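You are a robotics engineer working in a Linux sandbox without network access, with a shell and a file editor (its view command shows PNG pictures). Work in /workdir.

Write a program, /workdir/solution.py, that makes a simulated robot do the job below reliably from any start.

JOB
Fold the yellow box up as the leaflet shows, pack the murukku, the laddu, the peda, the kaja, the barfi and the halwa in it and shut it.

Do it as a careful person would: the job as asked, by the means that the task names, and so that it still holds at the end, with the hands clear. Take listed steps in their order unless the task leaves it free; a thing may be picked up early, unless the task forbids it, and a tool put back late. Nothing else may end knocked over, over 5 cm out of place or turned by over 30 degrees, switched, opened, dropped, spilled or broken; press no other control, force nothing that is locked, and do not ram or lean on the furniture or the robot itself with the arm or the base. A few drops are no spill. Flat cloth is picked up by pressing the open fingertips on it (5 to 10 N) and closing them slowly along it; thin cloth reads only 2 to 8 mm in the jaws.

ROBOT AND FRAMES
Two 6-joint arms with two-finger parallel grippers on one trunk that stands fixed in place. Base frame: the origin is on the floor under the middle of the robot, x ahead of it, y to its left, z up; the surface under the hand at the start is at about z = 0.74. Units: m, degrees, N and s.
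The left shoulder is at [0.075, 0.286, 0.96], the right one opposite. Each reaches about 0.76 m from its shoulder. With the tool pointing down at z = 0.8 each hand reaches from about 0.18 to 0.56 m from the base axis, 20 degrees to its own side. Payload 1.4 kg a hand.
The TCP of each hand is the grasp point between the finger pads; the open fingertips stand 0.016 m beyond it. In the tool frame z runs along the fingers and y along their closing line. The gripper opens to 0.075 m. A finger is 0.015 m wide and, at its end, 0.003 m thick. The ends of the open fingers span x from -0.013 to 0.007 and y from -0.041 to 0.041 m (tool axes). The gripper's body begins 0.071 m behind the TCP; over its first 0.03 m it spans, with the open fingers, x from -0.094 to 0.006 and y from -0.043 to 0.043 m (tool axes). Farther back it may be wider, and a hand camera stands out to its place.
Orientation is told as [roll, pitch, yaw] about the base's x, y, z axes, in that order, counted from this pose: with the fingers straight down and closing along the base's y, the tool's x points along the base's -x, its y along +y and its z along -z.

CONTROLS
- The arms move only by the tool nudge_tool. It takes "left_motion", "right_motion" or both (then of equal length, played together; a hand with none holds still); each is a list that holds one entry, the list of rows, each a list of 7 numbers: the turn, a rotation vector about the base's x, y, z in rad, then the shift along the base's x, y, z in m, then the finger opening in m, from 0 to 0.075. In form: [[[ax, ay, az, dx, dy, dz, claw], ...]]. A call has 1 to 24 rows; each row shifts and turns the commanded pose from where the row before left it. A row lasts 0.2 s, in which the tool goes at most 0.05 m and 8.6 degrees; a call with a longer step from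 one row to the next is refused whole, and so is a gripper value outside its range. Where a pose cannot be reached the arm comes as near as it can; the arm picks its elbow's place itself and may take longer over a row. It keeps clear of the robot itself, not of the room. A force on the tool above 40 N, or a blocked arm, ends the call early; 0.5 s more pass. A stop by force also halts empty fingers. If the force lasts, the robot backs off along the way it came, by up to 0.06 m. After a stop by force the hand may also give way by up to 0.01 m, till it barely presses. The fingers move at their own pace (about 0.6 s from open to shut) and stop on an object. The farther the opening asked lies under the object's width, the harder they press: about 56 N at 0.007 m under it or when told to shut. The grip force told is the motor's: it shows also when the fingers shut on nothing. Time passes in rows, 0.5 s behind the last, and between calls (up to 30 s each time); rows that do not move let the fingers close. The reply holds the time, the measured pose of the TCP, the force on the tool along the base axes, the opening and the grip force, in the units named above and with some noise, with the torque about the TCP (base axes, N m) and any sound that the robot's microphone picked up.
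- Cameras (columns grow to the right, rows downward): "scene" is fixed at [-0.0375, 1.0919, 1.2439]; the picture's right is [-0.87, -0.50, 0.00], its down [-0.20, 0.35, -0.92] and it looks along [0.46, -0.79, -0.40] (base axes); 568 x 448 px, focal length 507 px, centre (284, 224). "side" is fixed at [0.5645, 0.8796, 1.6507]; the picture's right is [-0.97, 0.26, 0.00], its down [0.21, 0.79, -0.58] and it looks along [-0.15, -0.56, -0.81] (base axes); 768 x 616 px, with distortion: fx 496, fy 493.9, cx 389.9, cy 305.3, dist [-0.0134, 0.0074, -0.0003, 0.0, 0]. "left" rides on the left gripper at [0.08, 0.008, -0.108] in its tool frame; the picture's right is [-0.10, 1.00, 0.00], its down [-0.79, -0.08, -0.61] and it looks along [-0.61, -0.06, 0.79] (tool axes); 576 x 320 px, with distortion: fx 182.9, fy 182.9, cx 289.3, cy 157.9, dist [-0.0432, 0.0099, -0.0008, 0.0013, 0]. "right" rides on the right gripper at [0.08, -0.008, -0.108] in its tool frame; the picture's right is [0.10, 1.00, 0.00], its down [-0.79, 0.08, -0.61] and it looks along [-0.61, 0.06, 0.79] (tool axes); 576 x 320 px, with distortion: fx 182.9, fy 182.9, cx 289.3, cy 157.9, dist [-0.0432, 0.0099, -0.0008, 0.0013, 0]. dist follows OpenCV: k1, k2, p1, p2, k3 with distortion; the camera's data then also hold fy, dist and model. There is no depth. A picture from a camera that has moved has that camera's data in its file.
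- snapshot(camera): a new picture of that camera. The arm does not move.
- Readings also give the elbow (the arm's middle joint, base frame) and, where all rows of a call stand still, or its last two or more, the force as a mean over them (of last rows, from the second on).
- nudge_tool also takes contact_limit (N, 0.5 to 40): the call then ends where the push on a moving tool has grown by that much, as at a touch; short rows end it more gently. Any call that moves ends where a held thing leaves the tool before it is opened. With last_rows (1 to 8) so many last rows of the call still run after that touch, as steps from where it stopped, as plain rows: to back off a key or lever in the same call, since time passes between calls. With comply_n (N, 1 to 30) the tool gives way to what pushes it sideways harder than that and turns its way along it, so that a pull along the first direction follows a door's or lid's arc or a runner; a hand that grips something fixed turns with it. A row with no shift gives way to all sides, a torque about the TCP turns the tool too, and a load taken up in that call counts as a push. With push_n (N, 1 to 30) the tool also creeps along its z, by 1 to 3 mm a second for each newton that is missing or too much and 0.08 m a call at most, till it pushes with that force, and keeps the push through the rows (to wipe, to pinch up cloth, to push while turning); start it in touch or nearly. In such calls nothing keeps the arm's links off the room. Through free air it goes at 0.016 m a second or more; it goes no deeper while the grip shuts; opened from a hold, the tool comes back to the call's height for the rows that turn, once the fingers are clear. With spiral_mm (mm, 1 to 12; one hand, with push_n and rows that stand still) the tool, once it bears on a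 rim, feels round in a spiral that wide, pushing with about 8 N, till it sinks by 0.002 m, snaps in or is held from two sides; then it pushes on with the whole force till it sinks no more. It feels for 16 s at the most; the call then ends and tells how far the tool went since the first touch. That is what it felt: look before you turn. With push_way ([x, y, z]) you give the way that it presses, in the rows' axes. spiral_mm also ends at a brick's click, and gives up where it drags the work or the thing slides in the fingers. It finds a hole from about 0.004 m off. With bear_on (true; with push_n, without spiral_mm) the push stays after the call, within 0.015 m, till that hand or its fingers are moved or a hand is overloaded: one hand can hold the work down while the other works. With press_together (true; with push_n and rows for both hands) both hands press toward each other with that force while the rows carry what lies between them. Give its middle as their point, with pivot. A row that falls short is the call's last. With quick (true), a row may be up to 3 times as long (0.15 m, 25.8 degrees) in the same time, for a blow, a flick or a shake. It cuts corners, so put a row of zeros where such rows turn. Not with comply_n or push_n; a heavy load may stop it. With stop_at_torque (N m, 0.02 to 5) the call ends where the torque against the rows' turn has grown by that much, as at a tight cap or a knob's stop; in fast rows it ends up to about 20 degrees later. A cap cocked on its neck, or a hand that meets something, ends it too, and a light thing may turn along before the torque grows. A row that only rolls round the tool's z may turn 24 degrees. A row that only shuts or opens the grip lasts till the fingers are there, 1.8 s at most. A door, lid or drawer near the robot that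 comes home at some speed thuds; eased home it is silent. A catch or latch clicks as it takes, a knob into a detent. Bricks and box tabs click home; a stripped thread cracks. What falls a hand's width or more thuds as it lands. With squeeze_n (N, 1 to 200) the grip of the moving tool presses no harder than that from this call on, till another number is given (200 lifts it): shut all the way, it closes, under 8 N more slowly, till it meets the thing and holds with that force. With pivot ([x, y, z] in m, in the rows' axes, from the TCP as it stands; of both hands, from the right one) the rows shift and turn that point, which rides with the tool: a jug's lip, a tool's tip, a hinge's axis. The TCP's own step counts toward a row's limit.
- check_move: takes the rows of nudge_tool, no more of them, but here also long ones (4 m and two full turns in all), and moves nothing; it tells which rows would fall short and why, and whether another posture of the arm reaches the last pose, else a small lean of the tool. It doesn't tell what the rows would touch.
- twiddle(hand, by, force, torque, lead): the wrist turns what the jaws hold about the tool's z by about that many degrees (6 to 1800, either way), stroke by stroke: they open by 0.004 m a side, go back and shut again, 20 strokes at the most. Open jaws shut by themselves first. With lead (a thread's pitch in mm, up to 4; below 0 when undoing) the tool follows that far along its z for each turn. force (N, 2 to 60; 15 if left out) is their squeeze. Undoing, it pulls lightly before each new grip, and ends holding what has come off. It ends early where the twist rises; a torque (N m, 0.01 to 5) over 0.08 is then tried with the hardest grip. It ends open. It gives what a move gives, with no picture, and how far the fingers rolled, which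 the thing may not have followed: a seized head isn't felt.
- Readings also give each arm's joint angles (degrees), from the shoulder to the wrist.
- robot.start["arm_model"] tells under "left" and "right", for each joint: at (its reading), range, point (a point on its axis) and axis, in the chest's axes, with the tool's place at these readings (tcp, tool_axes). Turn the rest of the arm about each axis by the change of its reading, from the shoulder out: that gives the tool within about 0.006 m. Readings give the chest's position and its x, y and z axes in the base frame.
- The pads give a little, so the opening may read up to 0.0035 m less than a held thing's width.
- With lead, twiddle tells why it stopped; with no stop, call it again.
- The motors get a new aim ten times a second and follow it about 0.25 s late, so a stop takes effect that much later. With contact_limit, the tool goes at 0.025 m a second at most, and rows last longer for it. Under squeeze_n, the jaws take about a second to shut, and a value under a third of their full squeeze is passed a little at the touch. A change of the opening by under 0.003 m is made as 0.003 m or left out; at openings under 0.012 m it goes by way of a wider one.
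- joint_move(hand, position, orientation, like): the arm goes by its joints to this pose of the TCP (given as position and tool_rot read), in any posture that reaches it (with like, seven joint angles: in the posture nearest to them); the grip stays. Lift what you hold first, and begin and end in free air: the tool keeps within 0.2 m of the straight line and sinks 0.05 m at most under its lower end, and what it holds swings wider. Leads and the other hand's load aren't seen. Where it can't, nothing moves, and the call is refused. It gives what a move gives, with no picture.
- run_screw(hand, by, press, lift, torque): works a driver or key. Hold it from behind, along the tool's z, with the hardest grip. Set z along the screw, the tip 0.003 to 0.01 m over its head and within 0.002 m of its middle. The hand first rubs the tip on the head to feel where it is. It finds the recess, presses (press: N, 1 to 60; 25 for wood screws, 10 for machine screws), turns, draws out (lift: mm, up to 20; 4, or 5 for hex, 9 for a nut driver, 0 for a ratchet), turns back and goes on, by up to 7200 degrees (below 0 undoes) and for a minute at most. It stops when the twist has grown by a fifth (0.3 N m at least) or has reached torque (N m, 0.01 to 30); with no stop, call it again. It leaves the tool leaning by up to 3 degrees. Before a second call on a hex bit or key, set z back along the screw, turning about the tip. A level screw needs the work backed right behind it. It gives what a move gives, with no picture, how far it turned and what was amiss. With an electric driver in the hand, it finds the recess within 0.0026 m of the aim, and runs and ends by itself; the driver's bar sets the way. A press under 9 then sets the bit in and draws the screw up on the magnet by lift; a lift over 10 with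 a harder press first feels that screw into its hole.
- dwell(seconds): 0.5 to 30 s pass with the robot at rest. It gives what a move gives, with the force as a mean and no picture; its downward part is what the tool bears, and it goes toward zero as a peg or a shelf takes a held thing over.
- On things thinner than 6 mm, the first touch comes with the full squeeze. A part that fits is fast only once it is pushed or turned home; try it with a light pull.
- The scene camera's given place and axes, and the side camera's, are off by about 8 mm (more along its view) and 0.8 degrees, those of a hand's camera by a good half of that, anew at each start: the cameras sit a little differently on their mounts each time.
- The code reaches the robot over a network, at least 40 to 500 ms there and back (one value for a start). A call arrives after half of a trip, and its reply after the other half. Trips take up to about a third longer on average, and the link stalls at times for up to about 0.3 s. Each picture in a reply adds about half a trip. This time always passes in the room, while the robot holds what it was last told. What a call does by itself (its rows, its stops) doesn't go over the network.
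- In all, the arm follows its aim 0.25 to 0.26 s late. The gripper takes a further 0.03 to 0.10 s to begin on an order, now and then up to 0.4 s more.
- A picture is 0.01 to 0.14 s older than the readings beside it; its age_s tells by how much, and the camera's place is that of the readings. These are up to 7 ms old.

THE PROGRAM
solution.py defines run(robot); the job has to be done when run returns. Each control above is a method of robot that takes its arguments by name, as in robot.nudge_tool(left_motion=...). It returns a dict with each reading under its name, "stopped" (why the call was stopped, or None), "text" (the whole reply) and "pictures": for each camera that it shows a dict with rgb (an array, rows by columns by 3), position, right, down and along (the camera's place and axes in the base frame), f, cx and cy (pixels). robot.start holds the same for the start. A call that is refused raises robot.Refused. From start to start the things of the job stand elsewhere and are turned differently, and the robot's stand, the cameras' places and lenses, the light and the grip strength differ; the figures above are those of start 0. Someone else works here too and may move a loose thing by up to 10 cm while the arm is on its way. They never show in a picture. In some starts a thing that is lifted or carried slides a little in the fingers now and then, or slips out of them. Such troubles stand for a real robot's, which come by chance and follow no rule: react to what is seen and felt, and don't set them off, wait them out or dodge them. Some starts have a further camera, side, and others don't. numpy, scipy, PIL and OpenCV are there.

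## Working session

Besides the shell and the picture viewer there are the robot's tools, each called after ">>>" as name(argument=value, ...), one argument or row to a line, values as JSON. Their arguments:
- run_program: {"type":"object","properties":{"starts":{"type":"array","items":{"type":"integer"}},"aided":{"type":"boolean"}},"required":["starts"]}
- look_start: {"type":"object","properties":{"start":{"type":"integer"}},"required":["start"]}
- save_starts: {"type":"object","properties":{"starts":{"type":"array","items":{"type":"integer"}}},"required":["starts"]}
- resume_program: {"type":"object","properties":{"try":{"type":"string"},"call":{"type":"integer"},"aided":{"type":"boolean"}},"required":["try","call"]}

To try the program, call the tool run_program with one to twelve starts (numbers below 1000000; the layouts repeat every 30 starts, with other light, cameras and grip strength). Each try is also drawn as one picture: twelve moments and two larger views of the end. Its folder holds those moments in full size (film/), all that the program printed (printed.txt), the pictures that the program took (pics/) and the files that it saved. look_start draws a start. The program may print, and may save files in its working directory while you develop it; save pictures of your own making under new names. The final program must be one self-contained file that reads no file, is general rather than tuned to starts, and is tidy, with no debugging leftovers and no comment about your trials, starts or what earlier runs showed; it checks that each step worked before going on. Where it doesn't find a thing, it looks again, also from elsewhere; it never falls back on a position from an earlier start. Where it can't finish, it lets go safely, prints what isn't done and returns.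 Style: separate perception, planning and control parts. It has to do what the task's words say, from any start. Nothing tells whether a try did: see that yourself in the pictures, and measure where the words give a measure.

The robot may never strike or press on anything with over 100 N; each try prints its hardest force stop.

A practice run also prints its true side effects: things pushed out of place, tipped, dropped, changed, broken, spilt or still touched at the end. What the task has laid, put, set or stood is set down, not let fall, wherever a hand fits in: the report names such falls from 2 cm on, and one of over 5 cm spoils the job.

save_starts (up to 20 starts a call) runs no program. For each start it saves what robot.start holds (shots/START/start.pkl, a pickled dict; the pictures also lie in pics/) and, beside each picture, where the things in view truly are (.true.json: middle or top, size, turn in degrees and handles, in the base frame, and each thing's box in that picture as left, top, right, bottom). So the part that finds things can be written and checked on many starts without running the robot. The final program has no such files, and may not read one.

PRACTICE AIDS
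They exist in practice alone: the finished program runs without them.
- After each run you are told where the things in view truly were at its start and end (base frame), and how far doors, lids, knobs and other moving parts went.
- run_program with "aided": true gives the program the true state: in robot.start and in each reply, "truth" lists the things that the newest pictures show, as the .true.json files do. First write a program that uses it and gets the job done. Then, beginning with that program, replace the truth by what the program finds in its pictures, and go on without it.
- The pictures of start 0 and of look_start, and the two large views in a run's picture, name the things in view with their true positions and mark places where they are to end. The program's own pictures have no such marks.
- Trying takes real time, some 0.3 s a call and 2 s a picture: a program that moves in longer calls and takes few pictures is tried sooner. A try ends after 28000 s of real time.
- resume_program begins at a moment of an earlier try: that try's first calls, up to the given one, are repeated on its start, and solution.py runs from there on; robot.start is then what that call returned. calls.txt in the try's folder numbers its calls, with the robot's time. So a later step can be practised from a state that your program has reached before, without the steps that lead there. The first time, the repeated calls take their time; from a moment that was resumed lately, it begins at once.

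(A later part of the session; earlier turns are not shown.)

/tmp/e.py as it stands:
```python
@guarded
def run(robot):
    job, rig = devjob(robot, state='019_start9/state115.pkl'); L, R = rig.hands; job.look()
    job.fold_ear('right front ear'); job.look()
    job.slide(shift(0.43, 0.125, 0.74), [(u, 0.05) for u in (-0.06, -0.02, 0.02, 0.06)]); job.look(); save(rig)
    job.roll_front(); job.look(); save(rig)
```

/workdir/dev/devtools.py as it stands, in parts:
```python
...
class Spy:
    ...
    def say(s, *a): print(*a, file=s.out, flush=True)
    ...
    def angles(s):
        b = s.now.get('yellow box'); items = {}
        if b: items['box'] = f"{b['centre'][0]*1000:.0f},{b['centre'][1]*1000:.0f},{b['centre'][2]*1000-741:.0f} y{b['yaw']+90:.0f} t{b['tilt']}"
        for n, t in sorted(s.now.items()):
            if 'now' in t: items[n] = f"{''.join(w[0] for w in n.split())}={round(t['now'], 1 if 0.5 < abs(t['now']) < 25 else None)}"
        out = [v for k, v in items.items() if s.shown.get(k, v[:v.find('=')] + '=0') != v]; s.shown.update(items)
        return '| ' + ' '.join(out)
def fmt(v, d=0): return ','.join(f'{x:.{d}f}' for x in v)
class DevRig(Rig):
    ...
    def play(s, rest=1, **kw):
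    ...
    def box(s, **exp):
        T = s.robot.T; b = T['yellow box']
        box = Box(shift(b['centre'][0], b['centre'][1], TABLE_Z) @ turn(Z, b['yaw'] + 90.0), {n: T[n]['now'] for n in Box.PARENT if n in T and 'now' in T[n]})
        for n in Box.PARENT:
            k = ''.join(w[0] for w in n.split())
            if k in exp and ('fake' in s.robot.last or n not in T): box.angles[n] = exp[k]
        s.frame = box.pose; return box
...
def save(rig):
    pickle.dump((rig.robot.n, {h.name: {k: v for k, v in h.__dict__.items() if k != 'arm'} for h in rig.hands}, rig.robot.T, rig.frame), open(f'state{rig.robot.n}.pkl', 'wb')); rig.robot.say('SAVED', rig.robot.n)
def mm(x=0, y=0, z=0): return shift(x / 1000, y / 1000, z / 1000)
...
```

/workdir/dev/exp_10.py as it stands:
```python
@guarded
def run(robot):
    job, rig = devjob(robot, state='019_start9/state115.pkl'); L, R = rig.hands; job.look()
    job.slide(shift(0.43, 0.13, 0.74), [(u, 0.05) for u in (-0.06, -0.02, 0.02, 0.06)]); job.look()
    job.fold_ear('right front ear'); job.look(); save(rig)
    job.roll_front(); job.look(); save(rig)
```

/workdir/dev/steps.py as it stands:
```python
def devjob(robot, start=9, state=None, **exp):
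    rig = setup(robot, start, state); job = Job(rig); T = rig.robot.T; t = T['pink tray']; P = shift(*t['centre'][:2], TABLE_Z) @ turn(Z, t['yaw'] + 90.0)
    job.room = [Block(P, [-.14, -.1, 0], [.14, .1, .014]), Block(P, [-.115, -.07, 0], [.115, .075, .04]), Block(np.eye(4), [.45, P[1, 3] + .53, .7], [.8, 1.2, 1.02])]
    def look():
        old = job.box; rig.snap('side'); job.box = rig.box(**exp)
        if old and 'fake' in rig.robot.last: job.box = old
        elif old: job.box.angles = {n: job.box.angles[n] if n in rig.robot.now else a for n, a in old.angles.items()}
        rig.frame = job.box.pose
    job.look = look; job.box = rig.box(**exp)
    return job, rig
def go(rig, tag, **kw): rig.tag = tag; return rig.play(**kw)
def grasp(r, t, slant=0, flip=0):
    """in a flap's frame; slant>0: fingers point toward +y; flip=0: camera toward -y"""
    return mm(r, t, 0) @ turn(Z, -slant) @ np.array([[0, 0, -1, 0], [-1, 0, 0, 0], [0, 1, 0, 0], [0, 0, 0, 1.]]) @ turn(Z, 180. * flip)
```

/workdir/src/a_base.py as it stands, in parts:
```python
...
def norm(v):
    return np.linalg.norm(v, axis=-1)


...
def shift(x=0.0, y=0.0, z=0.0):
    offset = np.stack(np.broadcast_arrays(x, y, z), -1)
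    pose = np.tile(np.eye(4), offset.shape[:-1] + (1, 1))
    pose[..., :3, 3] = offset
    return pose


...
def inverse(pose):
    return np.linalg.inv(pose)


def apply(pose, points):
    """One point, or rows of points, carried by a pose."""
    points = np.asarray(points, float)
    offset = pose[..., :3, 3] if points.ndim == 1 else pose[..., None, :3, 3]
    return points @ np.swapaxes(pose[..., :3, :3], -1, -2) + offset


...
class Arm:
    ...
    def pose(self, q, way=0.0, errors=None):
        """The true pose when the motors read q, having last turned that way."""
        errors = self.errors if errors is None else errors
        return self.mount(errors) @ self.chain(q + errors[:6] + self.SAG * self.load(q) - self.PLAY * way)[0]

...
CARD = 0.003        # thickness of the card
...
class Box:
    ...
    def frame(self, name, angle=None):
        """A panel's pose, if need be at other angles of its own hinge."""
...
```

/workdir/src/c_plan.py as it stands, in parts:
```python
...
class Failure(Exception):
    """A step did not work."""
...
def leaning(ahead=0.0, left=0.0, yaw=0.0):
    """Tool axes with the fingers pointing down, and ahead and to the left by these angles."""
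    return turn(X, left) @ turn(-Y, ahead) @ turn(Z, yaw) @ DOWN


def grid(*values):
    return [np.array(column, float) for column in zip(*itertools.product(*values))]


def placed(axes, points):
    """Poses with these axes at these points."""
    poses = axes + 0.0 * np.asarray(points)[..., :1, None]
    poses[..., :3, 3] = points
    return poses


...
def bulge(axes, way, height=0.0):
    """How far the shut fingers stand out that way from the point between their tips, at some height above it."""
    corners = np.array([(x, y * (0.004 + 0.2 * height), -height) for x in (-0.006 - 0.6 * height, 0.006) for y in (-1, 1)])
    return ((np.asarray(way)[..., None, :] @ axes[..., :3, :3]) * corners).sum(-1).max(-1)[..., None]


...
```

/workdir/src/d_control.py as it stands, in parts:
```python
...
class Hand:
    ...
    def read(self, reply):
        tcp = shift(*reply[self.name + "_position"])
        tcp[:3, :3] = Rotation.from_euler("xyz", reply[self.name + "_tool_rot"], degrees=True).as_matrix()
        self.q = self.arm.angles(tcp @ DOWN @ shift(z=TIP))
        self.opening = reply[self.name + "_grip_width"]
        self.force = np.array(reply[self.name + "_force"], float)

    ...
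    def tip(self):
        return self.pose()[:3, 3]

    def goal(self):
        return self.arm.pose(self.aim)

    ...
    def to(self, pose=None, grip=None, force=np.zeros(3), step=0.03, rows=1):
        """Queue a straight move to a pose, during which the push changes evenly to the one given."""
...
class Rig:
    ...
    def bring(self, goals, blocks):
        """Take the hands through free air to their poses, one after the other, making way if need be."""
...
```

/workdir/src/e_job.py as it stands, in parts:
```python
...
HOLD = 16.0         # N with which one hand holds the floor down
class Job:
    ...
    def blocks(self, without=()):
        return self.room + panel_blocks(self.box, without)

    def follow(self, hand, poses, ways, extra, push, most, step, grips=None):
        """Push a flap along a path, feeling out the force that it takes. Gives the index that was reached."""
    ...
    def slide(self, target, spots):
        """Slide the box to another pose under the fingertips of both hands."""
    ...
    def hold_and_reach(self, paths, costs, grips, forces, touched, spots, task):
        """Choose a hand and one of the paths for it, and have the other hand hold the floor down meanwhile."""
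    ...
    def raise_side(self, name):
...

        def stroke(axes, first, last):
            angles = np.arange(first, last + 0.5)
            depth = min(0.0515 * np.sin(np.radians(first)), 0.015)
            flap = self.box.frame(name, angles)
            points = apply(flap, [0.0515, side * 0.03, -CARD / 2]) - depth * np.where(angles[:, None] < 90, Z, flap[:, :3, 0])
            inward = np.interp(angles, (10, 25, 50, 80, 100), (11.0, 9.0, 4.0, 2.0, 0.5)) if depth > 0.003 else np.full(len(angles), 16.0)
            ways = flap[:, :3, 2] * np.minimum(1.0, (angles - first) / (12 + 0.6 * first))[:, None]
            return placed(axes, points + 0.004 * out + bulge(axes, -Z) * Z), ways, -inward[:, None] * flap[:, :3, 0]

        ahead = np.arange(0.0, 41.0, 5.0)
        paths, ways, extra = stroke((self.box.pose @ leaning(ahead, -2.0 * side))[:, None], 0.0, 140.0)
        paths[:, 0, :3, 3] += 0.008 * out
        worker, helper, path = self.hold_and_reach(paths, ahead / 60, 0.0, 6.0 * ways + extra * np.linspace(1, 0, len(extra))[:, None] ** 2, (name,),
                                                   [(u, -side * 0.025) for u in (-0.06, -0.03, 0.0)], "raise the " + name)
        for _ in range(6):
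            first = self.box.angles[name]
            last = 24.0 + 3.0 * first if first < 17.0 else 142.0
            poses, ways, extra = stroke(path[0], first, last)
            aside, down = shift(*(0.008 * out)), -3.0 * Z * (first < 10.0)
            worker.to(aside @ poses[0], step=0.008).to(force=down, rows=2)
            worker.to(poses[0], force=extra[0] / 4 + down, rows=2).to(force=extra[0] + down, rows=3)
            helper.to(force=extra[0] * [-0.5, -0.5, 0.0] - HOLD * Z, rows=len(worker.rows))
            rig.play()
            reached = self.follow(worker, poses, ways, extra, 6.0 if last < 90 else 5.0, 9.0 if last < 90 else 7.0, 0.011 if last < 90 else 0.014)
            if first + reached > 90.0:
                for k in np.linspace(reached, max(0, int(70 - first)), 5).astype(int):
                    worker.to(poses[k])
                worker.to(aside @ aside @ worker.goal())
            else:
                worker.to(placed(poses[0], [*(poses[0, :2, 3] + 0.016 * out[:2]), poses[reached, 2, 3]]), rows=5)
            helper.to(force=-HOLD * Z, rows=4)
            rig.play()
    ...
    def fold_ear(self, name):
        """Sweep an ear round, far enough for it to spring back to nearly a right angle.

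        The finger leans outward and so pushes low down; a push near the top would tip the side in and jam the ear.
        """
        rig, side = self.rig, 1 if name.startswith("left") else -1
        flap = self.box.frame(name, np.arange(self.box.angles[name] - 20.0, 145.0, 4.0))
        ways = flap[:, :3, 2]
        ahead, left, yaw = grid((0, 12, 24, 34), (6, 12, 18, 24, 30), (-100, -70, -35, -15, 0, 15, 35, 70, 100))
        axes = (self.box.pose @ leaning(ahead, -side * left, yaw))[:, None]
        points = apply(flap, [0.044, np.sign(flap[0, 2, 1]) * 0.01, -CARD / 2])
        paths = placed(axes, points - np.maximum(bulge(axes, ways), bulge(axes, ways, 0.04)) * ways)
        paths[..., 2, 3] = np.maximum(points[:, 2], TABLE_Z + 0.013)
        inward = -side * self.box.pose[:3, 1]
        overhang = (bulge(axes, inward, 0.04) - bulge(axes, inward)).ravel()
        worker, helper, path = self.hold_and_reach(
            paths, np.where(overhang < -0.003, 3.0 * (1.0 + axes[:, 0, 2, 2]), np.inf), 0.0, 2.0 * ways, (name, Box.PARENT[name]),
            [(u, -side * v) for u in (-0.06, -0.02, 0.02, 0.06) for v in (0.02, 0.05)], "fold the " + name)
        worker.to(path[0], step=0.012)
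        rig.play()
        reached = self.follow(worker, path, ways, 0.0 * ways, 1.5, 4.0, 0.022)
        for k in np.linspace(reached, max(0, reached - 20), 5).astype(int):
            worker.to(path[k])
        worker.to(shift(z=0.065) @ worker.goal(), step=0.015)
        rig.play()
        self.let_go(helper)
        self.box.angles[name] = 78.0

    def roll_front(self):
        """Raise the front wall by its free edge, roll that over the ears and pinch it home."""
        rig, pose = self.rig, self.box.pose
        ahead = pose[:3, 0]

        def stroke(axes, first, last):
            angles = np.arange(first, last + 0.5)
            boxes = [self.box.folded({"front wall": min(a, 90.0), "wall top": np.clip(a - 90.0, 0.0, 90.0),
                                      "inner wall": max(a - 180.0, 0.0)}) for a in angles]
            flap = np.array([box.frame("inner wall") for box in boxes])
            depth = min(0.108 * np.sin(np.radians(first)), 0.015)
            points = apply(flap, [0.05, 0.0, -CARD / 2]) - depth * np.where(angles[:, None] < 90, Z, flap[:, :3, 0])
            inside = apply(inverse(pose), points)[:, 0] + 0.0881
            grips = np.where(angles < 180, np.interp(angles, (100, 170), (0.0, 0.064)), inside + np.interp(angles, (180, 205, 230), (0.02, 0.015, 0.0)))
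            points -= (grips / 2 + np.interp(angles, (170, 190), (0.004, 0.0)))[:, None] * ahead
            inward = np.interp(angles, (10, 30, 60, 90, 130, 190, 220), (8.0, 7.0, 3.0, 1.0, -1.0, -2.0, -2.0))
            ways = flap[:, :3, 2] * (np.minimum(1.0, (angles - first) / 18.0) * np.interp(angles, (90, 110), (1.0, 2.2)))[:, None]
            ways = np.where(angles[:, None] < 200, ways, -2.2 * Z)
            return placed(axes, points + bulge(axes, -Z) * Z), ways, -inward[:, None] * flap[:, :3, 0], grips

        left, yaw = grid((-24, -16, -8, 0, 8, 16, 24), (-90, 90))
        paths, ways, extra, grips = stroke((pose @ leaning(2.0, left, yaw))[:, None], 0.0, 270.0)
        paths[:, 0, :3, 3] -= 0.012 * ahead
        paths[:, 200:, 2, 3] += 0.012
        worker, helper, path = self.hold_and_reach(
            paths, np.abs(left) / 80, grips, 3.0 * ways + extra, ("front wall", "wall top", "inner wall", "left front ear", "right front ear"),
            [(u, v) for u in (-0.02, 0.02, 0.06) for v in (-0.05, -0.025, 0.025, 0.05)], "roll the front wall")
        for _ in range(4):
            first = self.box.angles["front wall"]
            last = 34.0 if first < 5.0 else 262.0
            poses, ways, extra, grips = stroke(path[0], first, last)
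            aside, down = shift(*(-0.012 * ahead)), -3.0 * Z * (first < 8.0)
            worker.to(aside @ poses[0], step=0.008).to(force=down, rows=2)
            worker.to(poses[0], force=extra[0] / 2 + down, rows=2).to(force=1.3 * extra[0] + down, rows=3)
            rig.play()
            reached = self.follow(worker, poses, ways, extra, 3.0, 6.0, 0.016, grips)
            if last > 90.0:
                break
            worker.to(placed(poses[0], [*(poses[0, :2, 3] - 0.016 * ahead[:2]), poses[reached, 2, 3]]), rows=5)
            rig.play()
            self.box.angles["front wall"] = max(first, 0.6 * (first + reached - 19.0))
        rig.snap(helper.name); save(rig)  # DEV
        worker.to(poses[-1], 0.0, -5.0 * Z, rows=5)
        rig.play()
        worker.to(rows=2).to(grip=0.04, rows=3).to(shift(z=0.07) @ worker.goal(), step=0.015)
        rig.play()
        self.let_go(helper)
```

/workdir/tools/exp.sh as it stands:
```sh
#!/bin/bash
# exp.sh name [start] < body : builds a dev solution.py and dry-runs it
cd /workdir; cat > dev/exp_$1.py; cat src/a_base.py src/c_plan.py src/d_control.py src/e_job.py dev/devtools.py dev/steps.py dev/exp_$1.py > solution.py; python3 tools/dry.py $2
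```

```bash
cd /workdir && python3 - <<'E'
s=open('src/e_job.py').read()
old=s[s.index("        flap = self.box.frame(name, np.arange(self.box.angles[name] - 20.0"):s.index("        worker, helper, path = self.hold_and_reach(\n            paths, np.where(overhang")]
new='''        angles = np.arange(self.box.angles[name] - 16.0, 145.0, 4.0)
        flap = self.box.frame(name, angles)
        ways = flap[:, :3, 2]
        ahead, left, yaw = grid((0, 12, 24, 34), (6, 12, 18, 24, 30), range(-150, 151, 25))
        axes = (self.box.pose @ leaning(ahead, -side * left, yaw))[:, None]
        heights = np.interp(angles, (5, 100), (0.009, 0.026)) * np.sign(flap[0, 2, 1])
        points = (flap @ shift(np.interp(angles, (40, 90), (0.053, 0.044)), heights, -CARD / 2))[:, :3, 3]
        paths = placed(axes, points - np.maximum(bulge(axes, ways), bulge(axes, ways, 0.022)) * ways * [1, 1, 0])
        overhang = (bulge(axes, ways * [1, 1, 0], 0.04) - bulge(axes, ways * [1, 1, 0]))[:, (angles > 0) & (angles < 40), 0].max(1, initial=-1.0)
'''
s=s.replace(old,new).replace("overhang < -0.003","overhang < -0.001")
s=s.replace("inward = np.interp(angles, (10, 30, 60, 90, 130, 190, 220), (8.0, 7.0, 3.0, 1.0, -1.0, -2.0, -2.0))",
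 "inward = np.interp(angles, (10, 30, 60, 90, 130, 190, 220), (7.0, 6.0, 3.0, 1.0, 1.0, -2.0, -2.0)) if depth > 0.003 else np.full(len(angles), 13.0)")
s=s.replace("(np.minimum(1.0, (angles - first) / 18.0)","(np.minimum(1.0, (angles - first) / 12.0)")
s=s.replace("paths, np.abs(left) / 80, grips","paths, np.abs(left) / 8, grips")
s=s.replace("last = 34.0 if first < 5.0 else 262.0","last = 32.0 if first < 4.0 else 262.0")
s=s.replace("-3.0 * Z * (first < 8.0)","-4.0 * Z * (first < 6.0)")
s=s.replace("""to(force=1.3 * extra[0] + down, rows=3)
            rig.play()
            reached = self.follow(worker, poses, ways, extra, 3.0, 6.0, 0.016, grips)""","""to(force=extra[0] + down, rows=3)
            helper.to(force=extra[0] * [-0.5, -0.5, 0.0] - HOLD * Z, rows=len(worker.rows))
            rig.play()
            reached = self.follow(worker, poses, ways, extra, 3.0, 6.0, 0.016 if last > 90.0 else 0.011, grips)""")
s=s.replace("""0.016 * ahead[:2]), poses[reached, 2, 3]]), rows=5)
            rig.play()
            self.box.angles["front wall"] = max(first, 0.6 * (first + reached - 19.0))""","""0.016 * ahead[:2]), poses[reached, 2, 3]]), rows=5)
            helper.to(force=-HOLD * Z, rows=4)
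            rig.play()
            self.box.angles["front wall"] = max(first, 0.6 * (first + reached - 19.0))
            if reached < 5: raise Failure('slipped')  # DEV""")
open('src/e_job.py','w').write(s)
E
OPT=1 tools/exp.sh 10 <<'E'
@guarded
def run(robot):
    job, rig = devjob(robot, state='020_start9/state134.pkl'); L, R = rig.hands; job.look()
    job.slide(shift(0.445, 0.13, 0.74), [(u, 0.05) for u in (-0.06, -0.02, 0.02, 0.06)]); job.look()
    job.fold_ear('right front ear'); job.look(); save(rig)
    job.roll_front(); job.look(); save(rig)
E
grep PLAN /tmp/dry/log.txt; tail -3 runs/020_start9/calls.txt; head -3 runs/020_start9/calls.txt
```

```text
left paths 784 784 reached 707 707 free 400 [43.]
left paths 400 400 reached 398 398 free 150 [49. 49.]
right paths 784 784 reached 500 500 free 279 [41.]
right paths 279 279 reached 276 276 free 150 [49. 49.]
left paths 260 109 reached 174 103 free 79 [31. 42. 45. 46. 45. 44. 43. 42. 40.]
right paths 1568 1568 reached 895 895 free 150 [44.]
right paths 260 109 reached 180 40 free 29 [41. 41. 41. 46. 51. 48. 45. 43. 40.]
left paths 1568 1568 reached 1404 1404 free 150 [49.]
left paths 14 14 reached 9 9 free 7 [29. 42. 39. 34. 31. 30. 32. 42. 53.]
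right paths 2352 2352 reached 1464 1464 free 150 [40.]
right paths 14 14 reached 2 2 free 2 [29. 55. 43. 32. 28. 29. 34. 39. 41.]
left paths 2352 2352 reached 1981 1981 free 150 [49.]
calls 52
PLAN fold the right front ear right 2.85 [(np.int64(30), np.float64(0.85)), (np.int64(192), np.float64(1.0))]
PLAN roll the front wall left 1.13 [(np.int64(4), np.float64(0.0)), (np.int64(1060), np.float64(0.87))]
152 316.4 s nudge_tool
153 319.1 s nudge_tool
154 319.4 s snapshot
1 2.5 s nudge_tool
2 5.2 s nudge_tool
3 8.0 s nudge_tool
```

```bash
cd /workdir && python3 - <<'E'
s=open('src/e_job.py').read()
a=s.index("    def roll_front")
t=s[a:]
t=t.replace("def stroke(axes, first, last):","def stroke(axes, first, last):").replace("return placed(axes, points + bulge(axes, -Z) * Z), ways","across = (inverse(pose) @ axes)[..., 1, 3:] * pose[:3, 1]\n            return placed(axes, points + across + bulge(axes, -Z) * Z), ways")
t=t.replace("left, yaw = grid((-24, -16, -8, 0, 8, 16, 24), (-90, 90))","left, yaw, across = grid((-8, -4, 0, 4, 8), (-90, 90), (-0.024, 0.0, 0.024))")
t=t.replace("stroke((pose @ leaning(2.0, left, yaw))","stroke((pose @ shift(y=across) @ leaning(2.0, left, yaw))").replace("np.abs(left) / 8,","np.abs(left) / 12 + np.abs(across),")
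t=t.replace("for v in (-0.05, -0.025, 0.025, 0.05)]","for v in (-0.07, -0.04, 0.04, 0.07)]")
open('src/e_job.py','w').write(s[:a]+t)
E
cp dev/exp_10.py /tmp/e.py; tools/exp.sh 10 < /tmp/e.py; grep PLAN /tmp/dry/log.txt
```

```text
calls 52
PLAN fold the right front ear right 2.85 [(np.int64(30), np.float64(0.85)), (np.int64(192), np.float64(1.0))]
PLAN roll the front wall left 2.44 [(np.int64(14), np.float64(0.98)), (np.int64(457), np.float64(0.91))]
```

>>> resume_program(
  try="020_start9",
  call=134,
  aided=true,
)

```text
start 9: the program ran to its end; ended at 355 s after 35 calls; force stops 0; side effects: snack box is still touched; picture: runs/021_start9/film.png
truly, at the start (base frame, m): yellow box middle [0.363, 0.128, 0.741], turned -82.0 degrees; murukku middle [0.351, -0.092, 0.753], turned -106.0 degrees; yellow box inside top [0.364, 0.128, 0.743], turned -82.0 degrees; laddu middle [0.349, -0.181, 0.761], turned -99.0 degrees; peda middle [0.437, -0.093, 0.753], turned -92.0 degrees; kaja middle [0.435, -0.183, 0.753], turned -85.0 degrees; barfi middle [0.523, -0.095, 0.753], turned -78.0 degrees; halwa middle [0.521, -0.185, 0.754], turned -71.0 degrees; yellow box right front ear middle [0.267, -0.008, 0.741], turned to -0.0 degrees (shut 90.0, open 0.0); yellow box front wall middle [0.251, 0.113, 0.741], turned to -0.0 degrees (shut 90.0, open 0.0); yellow box wall top middle [0.223, 0.109, 0.741], turned to -0.0 degrees (shut 90.0, open 0.0); yellow box inner wall middle [0.195, 0.105, 0.741], turned to -0.0 degrees (shut 90.0, open 0.0); yellow box right side middle [0.379, 0.006, 0.741], turned to 0.0 degrees (shut 90.0, open 0.0); pink tray middle [0.436, -0.138, 0.747], turned -91.0 degrees; dishcloth middle [0.356, -0.447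, 0.759], its own corners [[0.314, -0.424, 0.741], [0.311, -0.503, 0.747], [0.453, -0.494, 0.742], [0.5, -0.372, 0.741]], 27% lying open; yellow box left front ear middle [0.235, 0.234, 0.741], turned to -0.0 degrees (shut 90.0, open 0.0)
truly, at the end (base frame, m): yellow box middle [0.447, 0.128, 0.741], turned -91.0 degrees; murukku middle [0.351, -0.092, 0.753], turned -106.0 degrees; yellow box inside top [0.448, 0.128, 0.743], turned -91.0 degrees; laddu middle [0.349, -0.181, 0.761], turned -99.0 degrees; peda middle [0.437, -0.093, 0.753], turned -92.0 degrees; kaja middle [0.435, -0.183, 0.753], turned -85.0 degrees; barfi middle [0.523, -0.095, 0.753], turned -78.0 degrees; halwa middle [0.521, -0.185, 0.754], turned -71.0 degrees; yellow box inner wall middle [0.277, 0.132, 0.742], turned to -0.1 degrees (shut 90.0, open 0.0); yellow box right side middle [0.444, 0.027, 0.767], turned to 80.2 degrees (shut 90.0, open 0.0); yellow box right front ear middle [0.357, 0.058, 0.772], turned to 80.9 degrees (shut 90.0, open 0.0); yellow box wall top middle [0.306, 0.131, 0.742], turned to -0.1 degrees (shut 90.0, open 0.0); yellow box front wall middle [0.335, 0.131, 0.742], turned to 0.1 degrees (shut 90.0, open 0.0); yellow box right back ear middle [0.535, 0.052, 0.771], turned to 75.8 degrees (shut 90.0, open 0.0); yellow box left front ear middle [0.356, 0.21, 0.775], turned to 70.0 degrees (shut 90.0, open 0.0); yellow box back wall middle [0.559, 0.125, 0.742], turned to 0.0 degrees (shut 90.0, open 0.0)
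truly, parts that move: yellow box right front ear turns from 90 (shut) to 0 (open) degrees: -0 at the start, -1.4 to 153.8 on the way, 80.9 at the end; yellow box front wall turns from 90 (shut) to 0 (open) degrees: -0 at the start, -0 to 8.3 on the way, 0.1 at the end; yellow box wall top turns from 90 (shut) to 0 (open) degrees: -0 at the start, -0.7 to 10.6 on the way, -0.1 at the end; yellow box inner wall turns from 90 (shut) to 0 (open) degrees: -0 at the start, -0.7 to 9.8 on the way, -0.1 at the end; yellow box right side turns from 90 (shut) to 0 (open) degrees: 0 at the start, 0 to 92.1 on the way, 80.2 at the end; yellow box left front ear turns from 90 (shut) to 0 (open) degrees: -0 at the start, -0 to 70.3 on the way, 70 at the end; yellow box left back ear turns from 90 (shut) to 0 (open) degrees: 70.5 at the start, 70.2 to 70.5 on the way, 70.2 at the end; yellow box right back ear turns from 90 (shut) to 0 (open) degrees: 76.1 at the start, 75.8 to 76.1 on the way, 75.8 at the end
FAIL slipped
```

```bash
cd /workdir && cat > tools/log.sh <<'E'
#!/bin/bash
cd /workdir; d=$(ls -d runs/* | tail -1); echo $d; cat $d/log.txt | cut -c1-${1:-190} | sed 's/np\.[a-z0-9]*//g'
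E
chmod +x tools/log.sh; tools/log.sh
```

```text
runs/021_start9
#135 snap side | 420,129,1 y2 t0 iw=1.2 lbe=70 lfe=70 ls=69 rfe=7.4 rs=80
#136 bring l -60,50,64 e 0,-1,-1 0d F 2,-1,0 g0 |  
#137 bring r -60,-50,63 e 3,0,2 1d F -3,-4,-0 g0 | rbe=76 
#138 slide l -33,52,4 e -2,-2,-2 0d F -4,-1,5 g0 r -37,-48,3 e 1,-3,-1 1d F -5,-3,6 g0 | 440,129,0 y1 t0 
#139 slide l -33,52,74 e 3,-5,1 1d F 0,-0,-0 g0 r -37,-48,73 e 6,1,5 1d F -0,-1,-1 g0 | 440,129,1 y1 t0 
PLAN fold the right front ear right 2.86 [((82), (0.86)), ((198), (1.0))]
#141 bring l 60,20,63 e 8,-1,5 2d F -1,1,0 g0 |  
#142 bring r -134,-117,69 e 1,-1,-1 0d F 2,1,-0 g0 |  
#143 hold_and_reach l 60,20,3 e -1,2,0 1d F -1,0,18 g0 | 440,129,0 y1 t0 
#144 fold_ear r -134,-116,9 e 1,-1,-2 0d F 1,-1,2 g0 |  
#145 6/38 t1.5 r -137,-94,14 e 6,4,3 2d F -1,-3,0 g0 | rfe=19.3 
#146 13/38 t1.0 r -126,-69,23 e 5,-2,-0 1d F -2,-3,1 g0 | rfe=43 
#147 23/38 t0.4 r -102,-58,32 e -9,-2,-6 2d F -3,-2,1 g0 | rfe=65 
#148 28/38 t1.7 r -90,-55,35 e -0,-2,-1 1d F -3,-1,1 g0 | rfe=103 
#149 35/38 t1.7 r -68,-56,33 e -2,-4,-0 1d F -3,-2,2 g0 | rfe=139 rs=85 
#150 38/38 t1.7 r -59,-60,32 e -4,-3,1 1d F -4,-2,2 g0 | rfe=154 rs=86 
#151 fold_ear r -115,-62,92 e 4,2,2 1d F 0,1,-1 g0 | rfe=81 rs=80 
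#152 let_go l 60,20,63 e 4,0,3 1d F 1,-1,-0 g0 | 440,129,1 y1 t0 
SAVED 153
PLAN roll the front wall left 2.4 [((14), (0.98)), ((457), (0.91))]
#154 bring l -146,254,210 e 4,-2,2 1d F 1,0,0 g0 |  
#155 bring r -20,-40,65 e 1,-0,-1 0d F -3,-1,0 g0 |  
#156 bring l -210,24,60 e 2,1,-3 1d F 1,0,1 g0 |  
#157 hold_and_reach r -20,-40,5 e 1,-0,-2 0d F -0,-2,15 g0 | 440,129,0 y1 t0 
#158 roll_front l -198,24,0 e 5,0,-1 1d F -10,2,1 g0 r -20,-40,5 e 2,0,-1 1d F 5,-2,16 g0 | 444,128,0 y0 t0 iw=0 
#159 6/32 t3.0 l -198,24,11 e 7,1,4 2d F -10,-1,-1 g0 | fw=4.6 iw=5.0 wt=5.4 
#160 15/32 t2.3 l -195,24,28 e 10,1,3 2d F -9,-0,0 g0 | fw=8.3 iw=9.8 wt=10.6 
#161 24/32 t1.5 l -190,24,44 e 64,-21,19 14d F -0,-0,-0 g0 | fw=1.0 iw=-0.7 wt=-0.7 
#162 roll_front l -214,24,33 e 8,-1,-1 2d F 1,-1,0 g0 r -20,-40,5 e 3,0,-1 1d F -1,-2,16 g0 |  
#163 roll_front l -198,24,0 e 9,-1,1 2d F -10,1,-0 g0 r -20,-40,5 e 3,0,-1 1d F 5,-1,14 g0 | 447,128,0 y-1 t0 fw=0.8 iw=0 wt=0 
#164 6/32 t3.0 l -198,24,11 e 10,-1,4 2d F -9,1,-0 g0 | fw=4.2 iw=4.7 wt=5.1 
#165 15/32 t2.3 l -195,24,28 e 73,-25,26 16d F -1,0,-1 g0 | fw=0 iw=0 wt=0 
#166 roll_front l -214,24,17 e 14,-6,7 3d F -0,1,1 g0 r -20,-40,5 e 5,-0,-1 1d F 1,-2,16 g0 |  
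#167 roll_front l -198,24,0 e 65,-19,14 14d F -0,2,-0 g0 r -20,-40,5 e 4,1,-1 1d F 4,-4,18 g0 |  
#168 6/32 t3.0 l -198,24,11 e 75,-25,24 16d F -1,0,-2 g0 |  
#169 roll_front l -214,24,0 e 8,0,-1 2d F 1,1,3 g0 r -20,-40,5 e 5,0,-1 1d F -1,-1,15 g0 |  
```

```bash
cd /workdir && tools/exp.sh 11 <<'E'
@guarded
def run(robot):
    job, rig = devjob(robot, state='021_start9/state153.pkl'); L, R = rig.hands; job.look(); B = job.box.pose
    hold = B @ mm(-20, -40, 5) @ leaning(0, 27, -30)
    def P(u, z, left=0, yaw=0): return rig.frame @ mm(u, 24, z) @ leaning(2, left, -90 + yaw)
    rig.bring({R: shift(z=0.06) @ hold, L: P(-210, 60)}, job.blocks())
    R.to(shift(z=0.012) @ hold, rows=3).to(hold, rows=3).to(force=-22 * Z, rows=4); rig.play(); save(rig)
    U = B[:3, 0]
    def step(tag):
        go(rig, tag); f = rig.frame; b = rig.box(); rig.frame = f
        e = apply(inverse(f) @ b.frame('inner wall'), [0.05, 0, -0.0015]); t = apply(inverse(f), L.tip())
        rig.robot.say('     edge', fmt(e[[0, 2]] * 1000, 1), 'tip-edge', fmt((t - e)[[0, 2]] * 1000, 1))
    def begin(F, left=0, yaw=0):
        rig.box(); L.to(P(-212, 15, left, yaw)).to(P(-212, 0, left, yaw), rows=3).to(force=-6 * Z, rows=2); step('down')
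        L.to(P(-198, 0, left, yaw), force=F / 2 * U - 6 * Z, rows=2).to(force=(F + 2) * U - 6 * Z, rows=3); R.to(force=-22 * Z - F / 2 * U, rows=5); step('push')
    def F(f, z): return f * U + (min(2.5, z / 12) - f * z / 105) * Z
    def u(z): return -198 + z * z / 190
    begin(9)
    for z in (6, 12, 12, 12, 20, 28, 28, 36, 42, 48, 54):
        L.to(P(u(z), z), force=F(9, z), rows=3); step('a')
        if norm(L.tip() - L.goal()[:3, 3]) > 0.025: break
    L.to(P(-214, z), rows=5); step('back')
    begin(9, -6, 10)
    L.to(P(u(12), 12, -6, 10), force=F(9, 12), rows=3); step('b')
    L.to(P(u(12), 12, 16, 10), force=F(9, 12), rows=3); step('roll')
    L.to(P(u(12), 12, 16, -10), force=F(9, 12), rows=3); step('yaw')
    L.to(P(u(12), 12, -16, -10), force=F(9, 12), rows=3); step('roll')
    L.to(P(u(12), 12, -16, 10), force=F(9, 12), rows=3); step('yaw')
    L.to(P(u(12), 12, 0, 10), force=F(9, 12), rows=3); step('roll')
    L.to(P(-214, 12), rows=5); step('back')
E
python3 - <<'E'
exec(open('/workdir/src/a_base.py').read()+open('/workdir/src/c_plan.py').read())
for l,y in((-6,10),(16,10),(16,-10)):
    P=leaning(2,l,-90+y); print(l,y,[(apply(P,[x,yy,0])).round(1).tolist() for x in(-6,6) for yy in (4,)])
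E
```

```text
calls 27
-6 10 [[5.0, -5.2, 0.7], [2.9, 6.6, -0.6]]
16 10 [[5.0, -5.1, -1.3], [2.9, 6.3, 1.9]]
16 -10 [[2.9, -6.4, -1.7], [5.0, 5.0, 1.6]]
```

```bash
cd /workdir && sed -e 's/, -6, 10)/, 6, 10)/; s/12, 16, /12, XX, /; s/12, -16, /12, 16, /; s/XX/-16/' dev/exp_11.py > /tmp/e.py; tools/exp.sh 11 < /tmp/e.py; tail -9 dev/exp_11.py
```

```text
calls 27
    L.to(P(-214, z), rows=5); step('back')
    begin(9, 6, 10)
    L.to(P(u(12), 12, 6, 10), force=F(9, 12), rows=3); step('b')
    L.to(P(u(12), 12, -16, 10), force=F(9, 12), rows=3); step('roll')
    L.to(P(u(12), 12, -16, -10), force=F(9, 12), rows=3); step('yaw')
    L.to(P(u(12), 12, 16, -10), force=F(9, 12), rows=3); step('roll')
    L.to(P(u(12), 12, 16, 10), force=F(9, 12), rows=3); step('yaw')
    L.to(P(u(12), 12, 0, 10), force=F(9, 12), rows=3); step('roll')
    L.to(P(-214, 12), rows=5); step('back')
```

>>> resume_program(
  try="021_start9",
  call=153,
  aided=true,
)

```text
start 9: the program ran to its end; ended at 329 s after 5 calls; force stops 1, the hardest at 69 N; side effects: snack box right side is still touched; picture: runs/022_start9/film.png
truly, at the start (base frame, m): yellow box middle [0.363, 0.128, 0.741], turned -82.0 degrees; murukku middle [0.351, -0.092, 0.753], turned -106.0 degrees; yellow box inside top [0.364, 0.128, 0.743], turned -82.0 degrees; laddu middle [0.349, -0.181, 0.761], turned -99.0 degrees; peda middle [0.437, -0.093, 0.753], turned -92.0 degrees; kaja middle [0.435, -0.183, 0.753], turned -85.0 degrees; barfi middle [0.523, -0.095, 0.753], turned -78.0 degrees; halwa middle [0.521, -0.185, 0.754], turned -71.0 degrees; yellow box right front ear middle [0.267, -0.008, 0.741], turned to -0.0 degrees (shut 90.0, open 0.0); yellow box front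 wall middle [0.251, 0.113, 0.741], turned to -0.0 degrees (shut 90.0, open 0.0); yellow box wall top middle [0.223, 0.109, 0.741], turned to -0.0 degrees (shut 90.0, open 0.0); yellow box inner wall middle [0.195, 0.105, 0.741], turned to -0.0 degrees (shut 90.0, open 0.0); yellow box right side middle [0.379, 0.006, 0.741], turned to 0.0 degrees (shut 90.0, open 0.0); pink tray middle [0.436, -0.138, 0.747], turned -91.0 degrees; dishcloth middle [0.356, -0.447, 0.759], its own corners [[0.314, -0.424, 0.741], [0.311, -0.503, 0.747], [0.453, -0.494, 0.742], [0.5, -0.372, 0.741]], 27% lying open; yellow box left front ear middle [0.235, 0.234, 0.741], turned to -0.0 degrees (shut 90.0, open 0.0)
truly, at the end (base frame, m): yellow box middle [0.443, 0.138, 0.742], turned -89.0 degrees; murukku middle [0.351, -0.092, 0.753], turned -106.0 degrees; yellow box inside top [0.445, 0.138, 0.743], turned -89.0 degrees; laddu middle [0.349, -0.181, 0.761], turned -99.0 degrees; peda middle [0.437, -0.093, 0.753], turned -92.0 degrees; kaja middle [0.435, -0.183, 0.753], turned -85.0 degrees; barfi middle [0.523, -0.095, 0.753], turned -78.0 degrees; halwa middle [0.521, -0.185, 0.754], turned -71.0 degrees; yellow box right side middle [0.445, 0.025, 0.761], turned to 50.1 degrees (shut 90.0, open 0.0); yellow box right front ear middle [0.356, 0.046, 0.78], turned to 80.8 degrees (shut 90.0, open 0.0); yellow box inner wall middle [0.274, 0.136, 0.743], turned to 1.1 degrees (shut 90.0, open 0.0); yellow box wall top middle [0.302, 0.136, 0.742], turned to 0.4 degrees (shut 90.0, open 0.0); yellow box right back ear middle [0.535, 0.047, 0.779], turned to 75.7 degrees (shut 90.0, open 0.0); yellow box front wall middle [0.331, 0.137, 0.742], turned to 0.5 degrees (shut 90.0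, open 0.0); yellow box back wall middle [0.556, 0.139, 0.742], turned to 0.0 degrees (shut 90.0, open 0.0); yellow box left front ear middle [0.349, 0.217, 0.775], turned to 70.0 degrees (shut 90.0, open 0.0)
truly, parts that move: yellow box right front ear turns from 90 (shut) to 0 (open) degrees: -0 at the start, -0 to 153.8 on the way, 80.8 at the end; yellow box front wall turns from 90 (shut) to 0 (open) degrees: -0 at the start, -0 to 0.5 on the way, 0.5 at the end; yellow box wall top turns from 90 (shut) to 0 (open) degrees: -0 at the start, -0 to 0.5 on the way, 0.4 at the end; yellow box inner wall turns from 90 (shut) to 0 (open) degrees: -0 at the start, -0 to 1.2 on the way, 1.1 at the end; yellow box right side turns from 90 (shut) to 0 (open) degrees: 0 at the start, 0 to 85.9 on the way, 50.1 at the end; yellow box left front ear turns from 90 (shut) to 0 (open) degrees: -0 at the start, -0 to 70.1 on the way, 70 at the end; yellow box left side turns from 90 (shut) to 0 (open) degrees: 68.8 at the start, 68.8 to 68.8 on the way, 68.8 at the end; yellow box left back ear turns from 90 (shut) to 0 (open) degrees: 70.3 at the start, 70.2 to 70.3 on the way, 70.2 at the end
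FAIL stopped in row 11 (right hand): the force on the tool passed its limit at 69 N (the readings are from after the stop); the commanded pose is now the measured one
```

```bash
cd /workdir && tools/log.sh | sed -z 's/\n     edge/ EDGE/g' | sed 's/ r -20,-40,5 e [^|]*//'
```

```text
runs/022_start9
#154 snap side | 440,129,1 y1 t0 iw=1.2 lbe=70 ls=69 rbe=76 rfe=81
#155 bring l -146,254,210 e 2,-2,0 0d F 2,-0,2 g0 | lfe=70 rs=80 
#156 bring r -20,-40,65 e 3,-1,-1 0d F -4,-3,1 g0 |  
#157 bring l -210,24,60 e 1,1,-3 1d F -1,0,1 g0 |  
```

```bash
cd /workdir && ls runs/022_start9/film; python3 -c "
from PIL import Image
im=Image.open('runs/022_start9/film.png'); im.crop((0,600,1280,1000)).save('view/a.png')"; grep -l "passed its limit" runs/*/*.txt; grep -h -B3 "passed its limit" runs/00*/log.txt runs/01*/log.txt | cut -c1-260
```

```text
00_273s.png
01_273s.png
02_290s.png
03_290s.png
04_290s.png
05_306s.png
06_306s.png
07_326s.png
08_326s.png
09_326s.png
10_329s.png
11_329s.png
runs/008_start0/log.txt
runs/022_start9/printed.txt
#61  l aim -0,136,33 err -1.4,5.4,-7.0 F -0,7,-5 g75 | 322,143,5 y-6 t3 bw=1 ls=15 rs=3 
#62  l aim -0,130,39 err -1.3,9.6,-7.0 F -0,6,-4 g75 | 322,143,5 y-6 t3 bw=1 ls=22 rs=3 
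#63 snap left | 322,143,5 y-6 t3 bw=1 ls=22 rs=3
#64 rel l aim 0,155,30 err -0.9,-18.9,1.9 F 0,-1,1 g75 | 322,142,1 y-6 t0 ls=6 rs=1 {'stopped': 'stopped in row 4 (right hand): the force on the tool passed its limit at 40 N (the readings are from after the stop); the commanded pose is now the measured one', 
```

View /workdir/view/a.png

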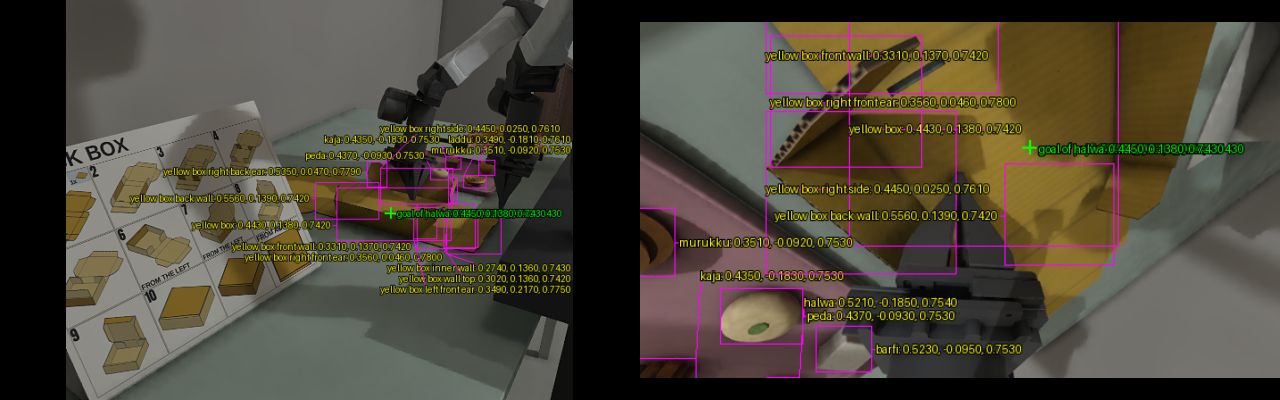

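```bash
cd /workdir && python3 - <<'E'
s=open('dev/exp_11.py').read()
s=s.replace("""    R.to(shift(z=0.012) @ hold, rows=3).to(hold, rows=3).to(force=-22 * Z, rows=4); rig.play(); save(rig)
""","""    R.to(shift(z=0.012) @ hold, rows=3).to(hold, rows=3).to(force=-12 * Z, rows=4); rig.play()
    for f in (15, 18): R.to(force=-f * Z, rows=3); go(rig, f'f{f}')
    save(rig)
""").replace("force=-22 * Z - F / 2 * U","force=-18 * Z - F / 2 * U").replace("mm(-20, -40, 5)","mm(-20, -30, 5)")
s+="""    for f in (18, 20, 22, 24, 26, 28): R.to(force=-f * Z, rows=3); go(rig, f'f{f}')
"""
open('/tmp/e.py','w').write(s)
E
tools/exp.sh 11 < /tmp/e.py
```

```text
calls 35
```

>>> resume_program(
  try="021_start9",
  call=153,
  aided=true,
)

```text
start 9: the program ran to its end; ended at 383 s after 36 calls; force stops 0; side effects: snack box is still touched; snack box right side is still touched; picture: runs/023_start9/film.png
truly, at the start (base frame, m): yellow box middle [0.363, 0.128, 0.741], turned -82.0 degrees; murukku middle [0.351, -0.092, 0.753], turned -106.0 degrees; yellow box inside top [0.364, 0.128, 0.743], turned -82.0 degrees; laddu middle [0.349, -0.181, 0.761], turned -99.0 degrees; peda middle [0.437, -0.093, 0.753], turned -92.0 degrees; kaja middle [0.435, -0.183, 0.753], turned -85.0 degrees; barfi middle [0.523, -0.095, 0.753], turned -78.0 degrees; halwa middle [0.521, -0.185, 0.754], turned -71.0 degrees; yellow box right front ear middle [0.267, -0.008, 0.741], turned to -0.0 degrees (shut 90.0, open 0.0); yellow box front wall middle [0.251, 0.113, 0.741], turned to -0.0 degrees (shut 90.0, open 0.0); yellow box wall top middle [0.223, 0.109, 0.741], turned to -0.0 degrees (shut 90.0, open 0.0); yellow box inner wall middle [0.195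, 0.105, 0.741], turned to -0.0 degrees (shut 90.0, open 0.0); yellow box right side middle [0.379, 0.006, 0.741], turned to 0.0 degrees (shut 90.0, open 0.0); pink tray middle [0.436, -0.138, 0.747], turned -91.0 degrees; dishcloth middle [0.356, -0.447, 0.759], its own corners [[0.314, -0.424, 0.741], [0.311, -0.503, 0.747], [0.453, -0.494, 0.742], [0.5, -0.372, 0.741]], 27% lying open; yellow box left front ear middle [0.235, 0.234, 0.741], turned to -0.0 degrees (shut 90.0, open 0.0)
truly, at the end (base frame, m): yellow box middle [0.448, 0.134, 0.741], turned -90.0 degrees; murukku middle [0.351, -0.092, 0.753], turned -106.0 degrees; yellow box inside top [0.45, 0.134, 0.743], turned -90.0 degrees; laddu middle [0.349, -0.181, 0.761], turned -99.0 degrees; peda middle [0.437, -0.093, 0.753], turned -92.0 degrees; kaja middle [0.435, -0.183, 0.753], turned -85.0 degrees; barfi middle [0.523, -0.095, 0.753], turned -78.0 degrees; halwa middle [0.521, -0.185, 0.754], turned -71.0 degrees; yellow box inner wall middle [0.28, 0.134, 0.753], turned to 1.4 degrees (shut 90.0, open 0.0); yellow box right side middle [0.449, 0.02, 0.76], turned to 47.4 degrees (shut 90.0, open 0.0); yellow box wall top middle [0.308, 0.134, 0.748], turned to 1.4 degrees (shut 90.0, open 0.0); yellow box right front ear middle [0.361, 0.041, 0.78], turned to 80.8 degrees (shut 90.0, open 0.0); yellow box front wall middle [0.336, 0.134, 0.745], turned to 7.3 degrees (shut 90.0, open 0.0); yellow box right back ear middle [0.539, 0.041, 0.779], turned to 75.8 degrees (shut 90.0, open 0.0); yellow box left front ear middle [0.355, 0.214, 0.775], turned to 70.0 degrees (shut 90.0, open 0.0); yellow box back wall middle [0.561, 0.134, 0.741], turned to 0.0 degrees (shut 90.0, open 0.0)
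truly, parts that move: yellow box right front ear turns from 90 (shut) to 0 (open) degrees: -0 at the start, -0 to 81 on the way, 80.8 at the end; yellow box front wall turns from 90 (shut) to 0 (open) degrees: -0 at the start, -0 to 21.6 on the way, 7.3 at the end; yellow box wall top turns from 90 (shut) to 0 (open) degrees: -0 at the start, -0.7 to 12.6 on the way, 1.4 at the end; yellow box inner wall turns from 90 (shut) to 0 (open) degrees: -0 at the start, -0.4 to 11.4 on the way, 1.4 at the end; yellow box right side turns from 90 (shut) to 0 (open) degrees: 0 at the start, 0 to 80.3 on the way, 47.4 at the end; yellow box left front ear turns from 90 (shut) to 0 (open) degrees: -0 at the start, -0 to 70.1 on the way, 70 at the end; yellow box left back ear turns from 90 (shut) to 0 (open) degrees: 70.2 at the start, 70.2 to 70.2 on the way, 70.2 at the end; yellow box back wall turns from 90 (shut) to 0 (open) degrees: 0 at the start, 0 to 0.1 on the way, 0 at the end
```

```bash
cd /workdir && tools/log.sh | sed -z 's/\n     edge/ EDGE/g'
```

```text
runs/023_start9
#154 snap side | 440,129,1 y1 t0 iw=1.2 lbe=70 ls=69 rbe=76 rfe=81
#155 bring l -146,254,210 e 2,-2,0 0d F 2,-0,2 g0 | lfe=70 rs=80 
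#156 bring r -20,-30,65 e 1,-2,-1 0d F -4,-3,1 g0 |  
#157 bring l -210,24,60 e 1,1,-2 1d F -1,0,1 g0 |  
#158 run r -20,-30,5 e 9,-15,-1 5d F -1,-4,15 g0 | 444,131,0 y1 t0 rs=51 
#159 f15 r -20,-30,5 e 9,-15,-1 4d F 0,-4,18 g0 | rs=49 
#160 f18 r -20,-30,5 e 9,-15,-1 4d F -0,-5,20 g0 |  
SAVED 160
#161 down l -212,24,0 e -2,1,-1 1d F -1,0,10 g0 | 443,131,0 y1 t0  EDGE -195.3,1.7 tip-edge -18.9,-2.9
#162 push l -198,24,0 e 2,-1,-2 1d F -11,2,4 g0 r -24,-32,5 e 7,-15,-2 4d F 3,-4,21 g0 | 445,132,0 y1 t0 iw=1.0 rs=48  EDGE -193.3,1.4 tip-edge -3.0,-2.9
#163 a l -198,24,6 e 3,-0,0 1d F -8,0,-2 g0 | fw=3.1 iw=2.2 wt=2.4  EDGE -192.9,10.1 tip-edge -2.0,-3.7
#164 a l -197,24,12 e 3,-0,1 1d F -6,1,-3 g0 | fw=5.5 iw=3.1 wt=3.6  EDGE -192.2,16.6 tip-edge -2.1,-3.5
#165 a l -197,24,12 e 3,-0,1 1d F -7,1,-2 g0 | fw=5.6 wt=3.7  EDGE -192.1,16.8 tip-edge -2.0,-3.6
#166 a l -197,24,12 e 3,0,1 1d F -7,1,-1 g0 | fw=5.7 iw=3.2  EDGE -192.1,17.1 tip-edge -2.0,-3.7
#167 a l -196,24,20 e 4,0,1 1d F -8,2,-2 g0 | fw=7.9 iw=5.2 wt=5.9  EDGE -190.4,25.0 tip-edge -1.6,-3.7
#168 a l -194,24,28 e 5,0,1 1d F -7,1,-1 g0 | fw=10.5 iw=7.3 wt=8.1  EDGE -187.7,33.4 tip-edge -1.5,-4.0
#169 a l -194,24,28 e 5,1,2 1d F -6,0,-1 g0 | wt=8.2  EDGE -187.7,33.5 tip-edge -1.4,-3.9
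#170 a l -191,24,36 e 6,1,3 1d F -7,1,0 g0 | fw=13.3 iw=9.7 wt=10.8  EDGE -183.7,42.6 tip-edge -1.5,-3.6
#171 a l -189,24,42 e 6,1,1 2d F -6,0,0 g0 | fw=15.0 iw=10.6 wt=11.7  EDGE -181.5,46.8 tip-edge -1.4,-4.1
#172 a l -186,24,48 e 6,1,1 2d F -6,1,-1 g0 | fw=17.7 iw=11.4 wt=12.6  EDGE -178.3,52.5 tip-edge -1.2,-3.9
#173 a l -183,24,54 e 7,1,1 2d F -6,-0,0 g0 | fw=21.6  EDGE -174.6,58.7 tip-edge -1.0,-3.7
#174 back l -214,24,54 e 7,-2,-2 2d F 2,-0,-1 g0 | fw=3.8 iw=0 wt=-0.7  EDGE -193.2,6.1 tip-edge -13.9,46.0
#175 down l -212,24,0 e -1,2,-0 1d F 0,-0,9 g0 |   EDGE -194.2,6.1 tip-edge -19.2,-6.4
#176 push l -198,24,0 e -1,1,-1 2d F -12,1,4 g0 r -25,-33,5 e 9,-13,-1 3d F 3,-4,20 g0 | 446,132,0 y1 t0  EDGE -193.2,6.1 tip-edge -6.0,-6.9
#177 b l -197,24,12 e 3,3,3 2d F -7,-0,0 g0 | 447,133,0 y1 t0 fw=9.3 iw=2.9 wt=3.1  EDGE -190.1,22.9 tip-edge -4.5,-7.5
#178 roll l -197,24,12 e 3,4,2 2d F -7,0,1 g0 | 447,133,0 y0 t0 fw=9.5 iw=3.6 wt=3.8  EDGE -189.6,24.6 tip-edge -5.0,-10.8
#179 yaw l -197,24,12 e 3,5,0 2d F -8,0,1 g0 | 448,133,0 y0 t0 fw=8.9 iw=3.5  EDGE -188.9,23.4 tip-edge -5.1,-11.4
#180 roll l -197,24,12 e 7,8,5 3d F -6,3,1 g0 | fw=12.4 wt=3.7  EDGE -187.4,29.7 tip-edge -3.0,-12.7
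#181 yaw l -197,24,12 e 4,7,7 4d F -10,1,2 g0 | 448,134,0 y0 t0 fw=13.1 iw=4.3 wt=4.9  EDGE -186.4,32.7 tip-edge -6.6,-13.6
#182 roll l -197,24,12 e 4,6,4 3d F -7,-1,1 g0 | fw=13.7 iw=5.6 wt=6.3  EDGE -185.1,36.1 tip-edge -7.9,-20.0
#183 back l -214,24,12 e 6,-3,-1 2d F 1,-1,-1 g0 | fw=7.3 iw=1.4 wt=1.4  EDGE -190.2,16.3 tip-edge -18.0,-5.1
#184 f18 r -25,-33,5 e 12,-11,-1 3d F -1,-4,20 g0 |  
#185 f20 r -25,-33,5 e 12,-11,-0 3d F -0,-3,21 g0 |  
#186 f22 r -25,-33,5 e 11,-12,-1 3d F -1,-3,24 g0 |  
#187 f24 r -25,-33,5 e 10,-12,-1 3d F -1,-3,26 g0 |  
#188 f26 r -25,-33,5 e 9,-13,-5 3d F -1,-5,27 g0 | rs=47 
#189 f28 r -25,-33,5 e 8,-13,-6 3d F -1,-5,29 g0 |  
```

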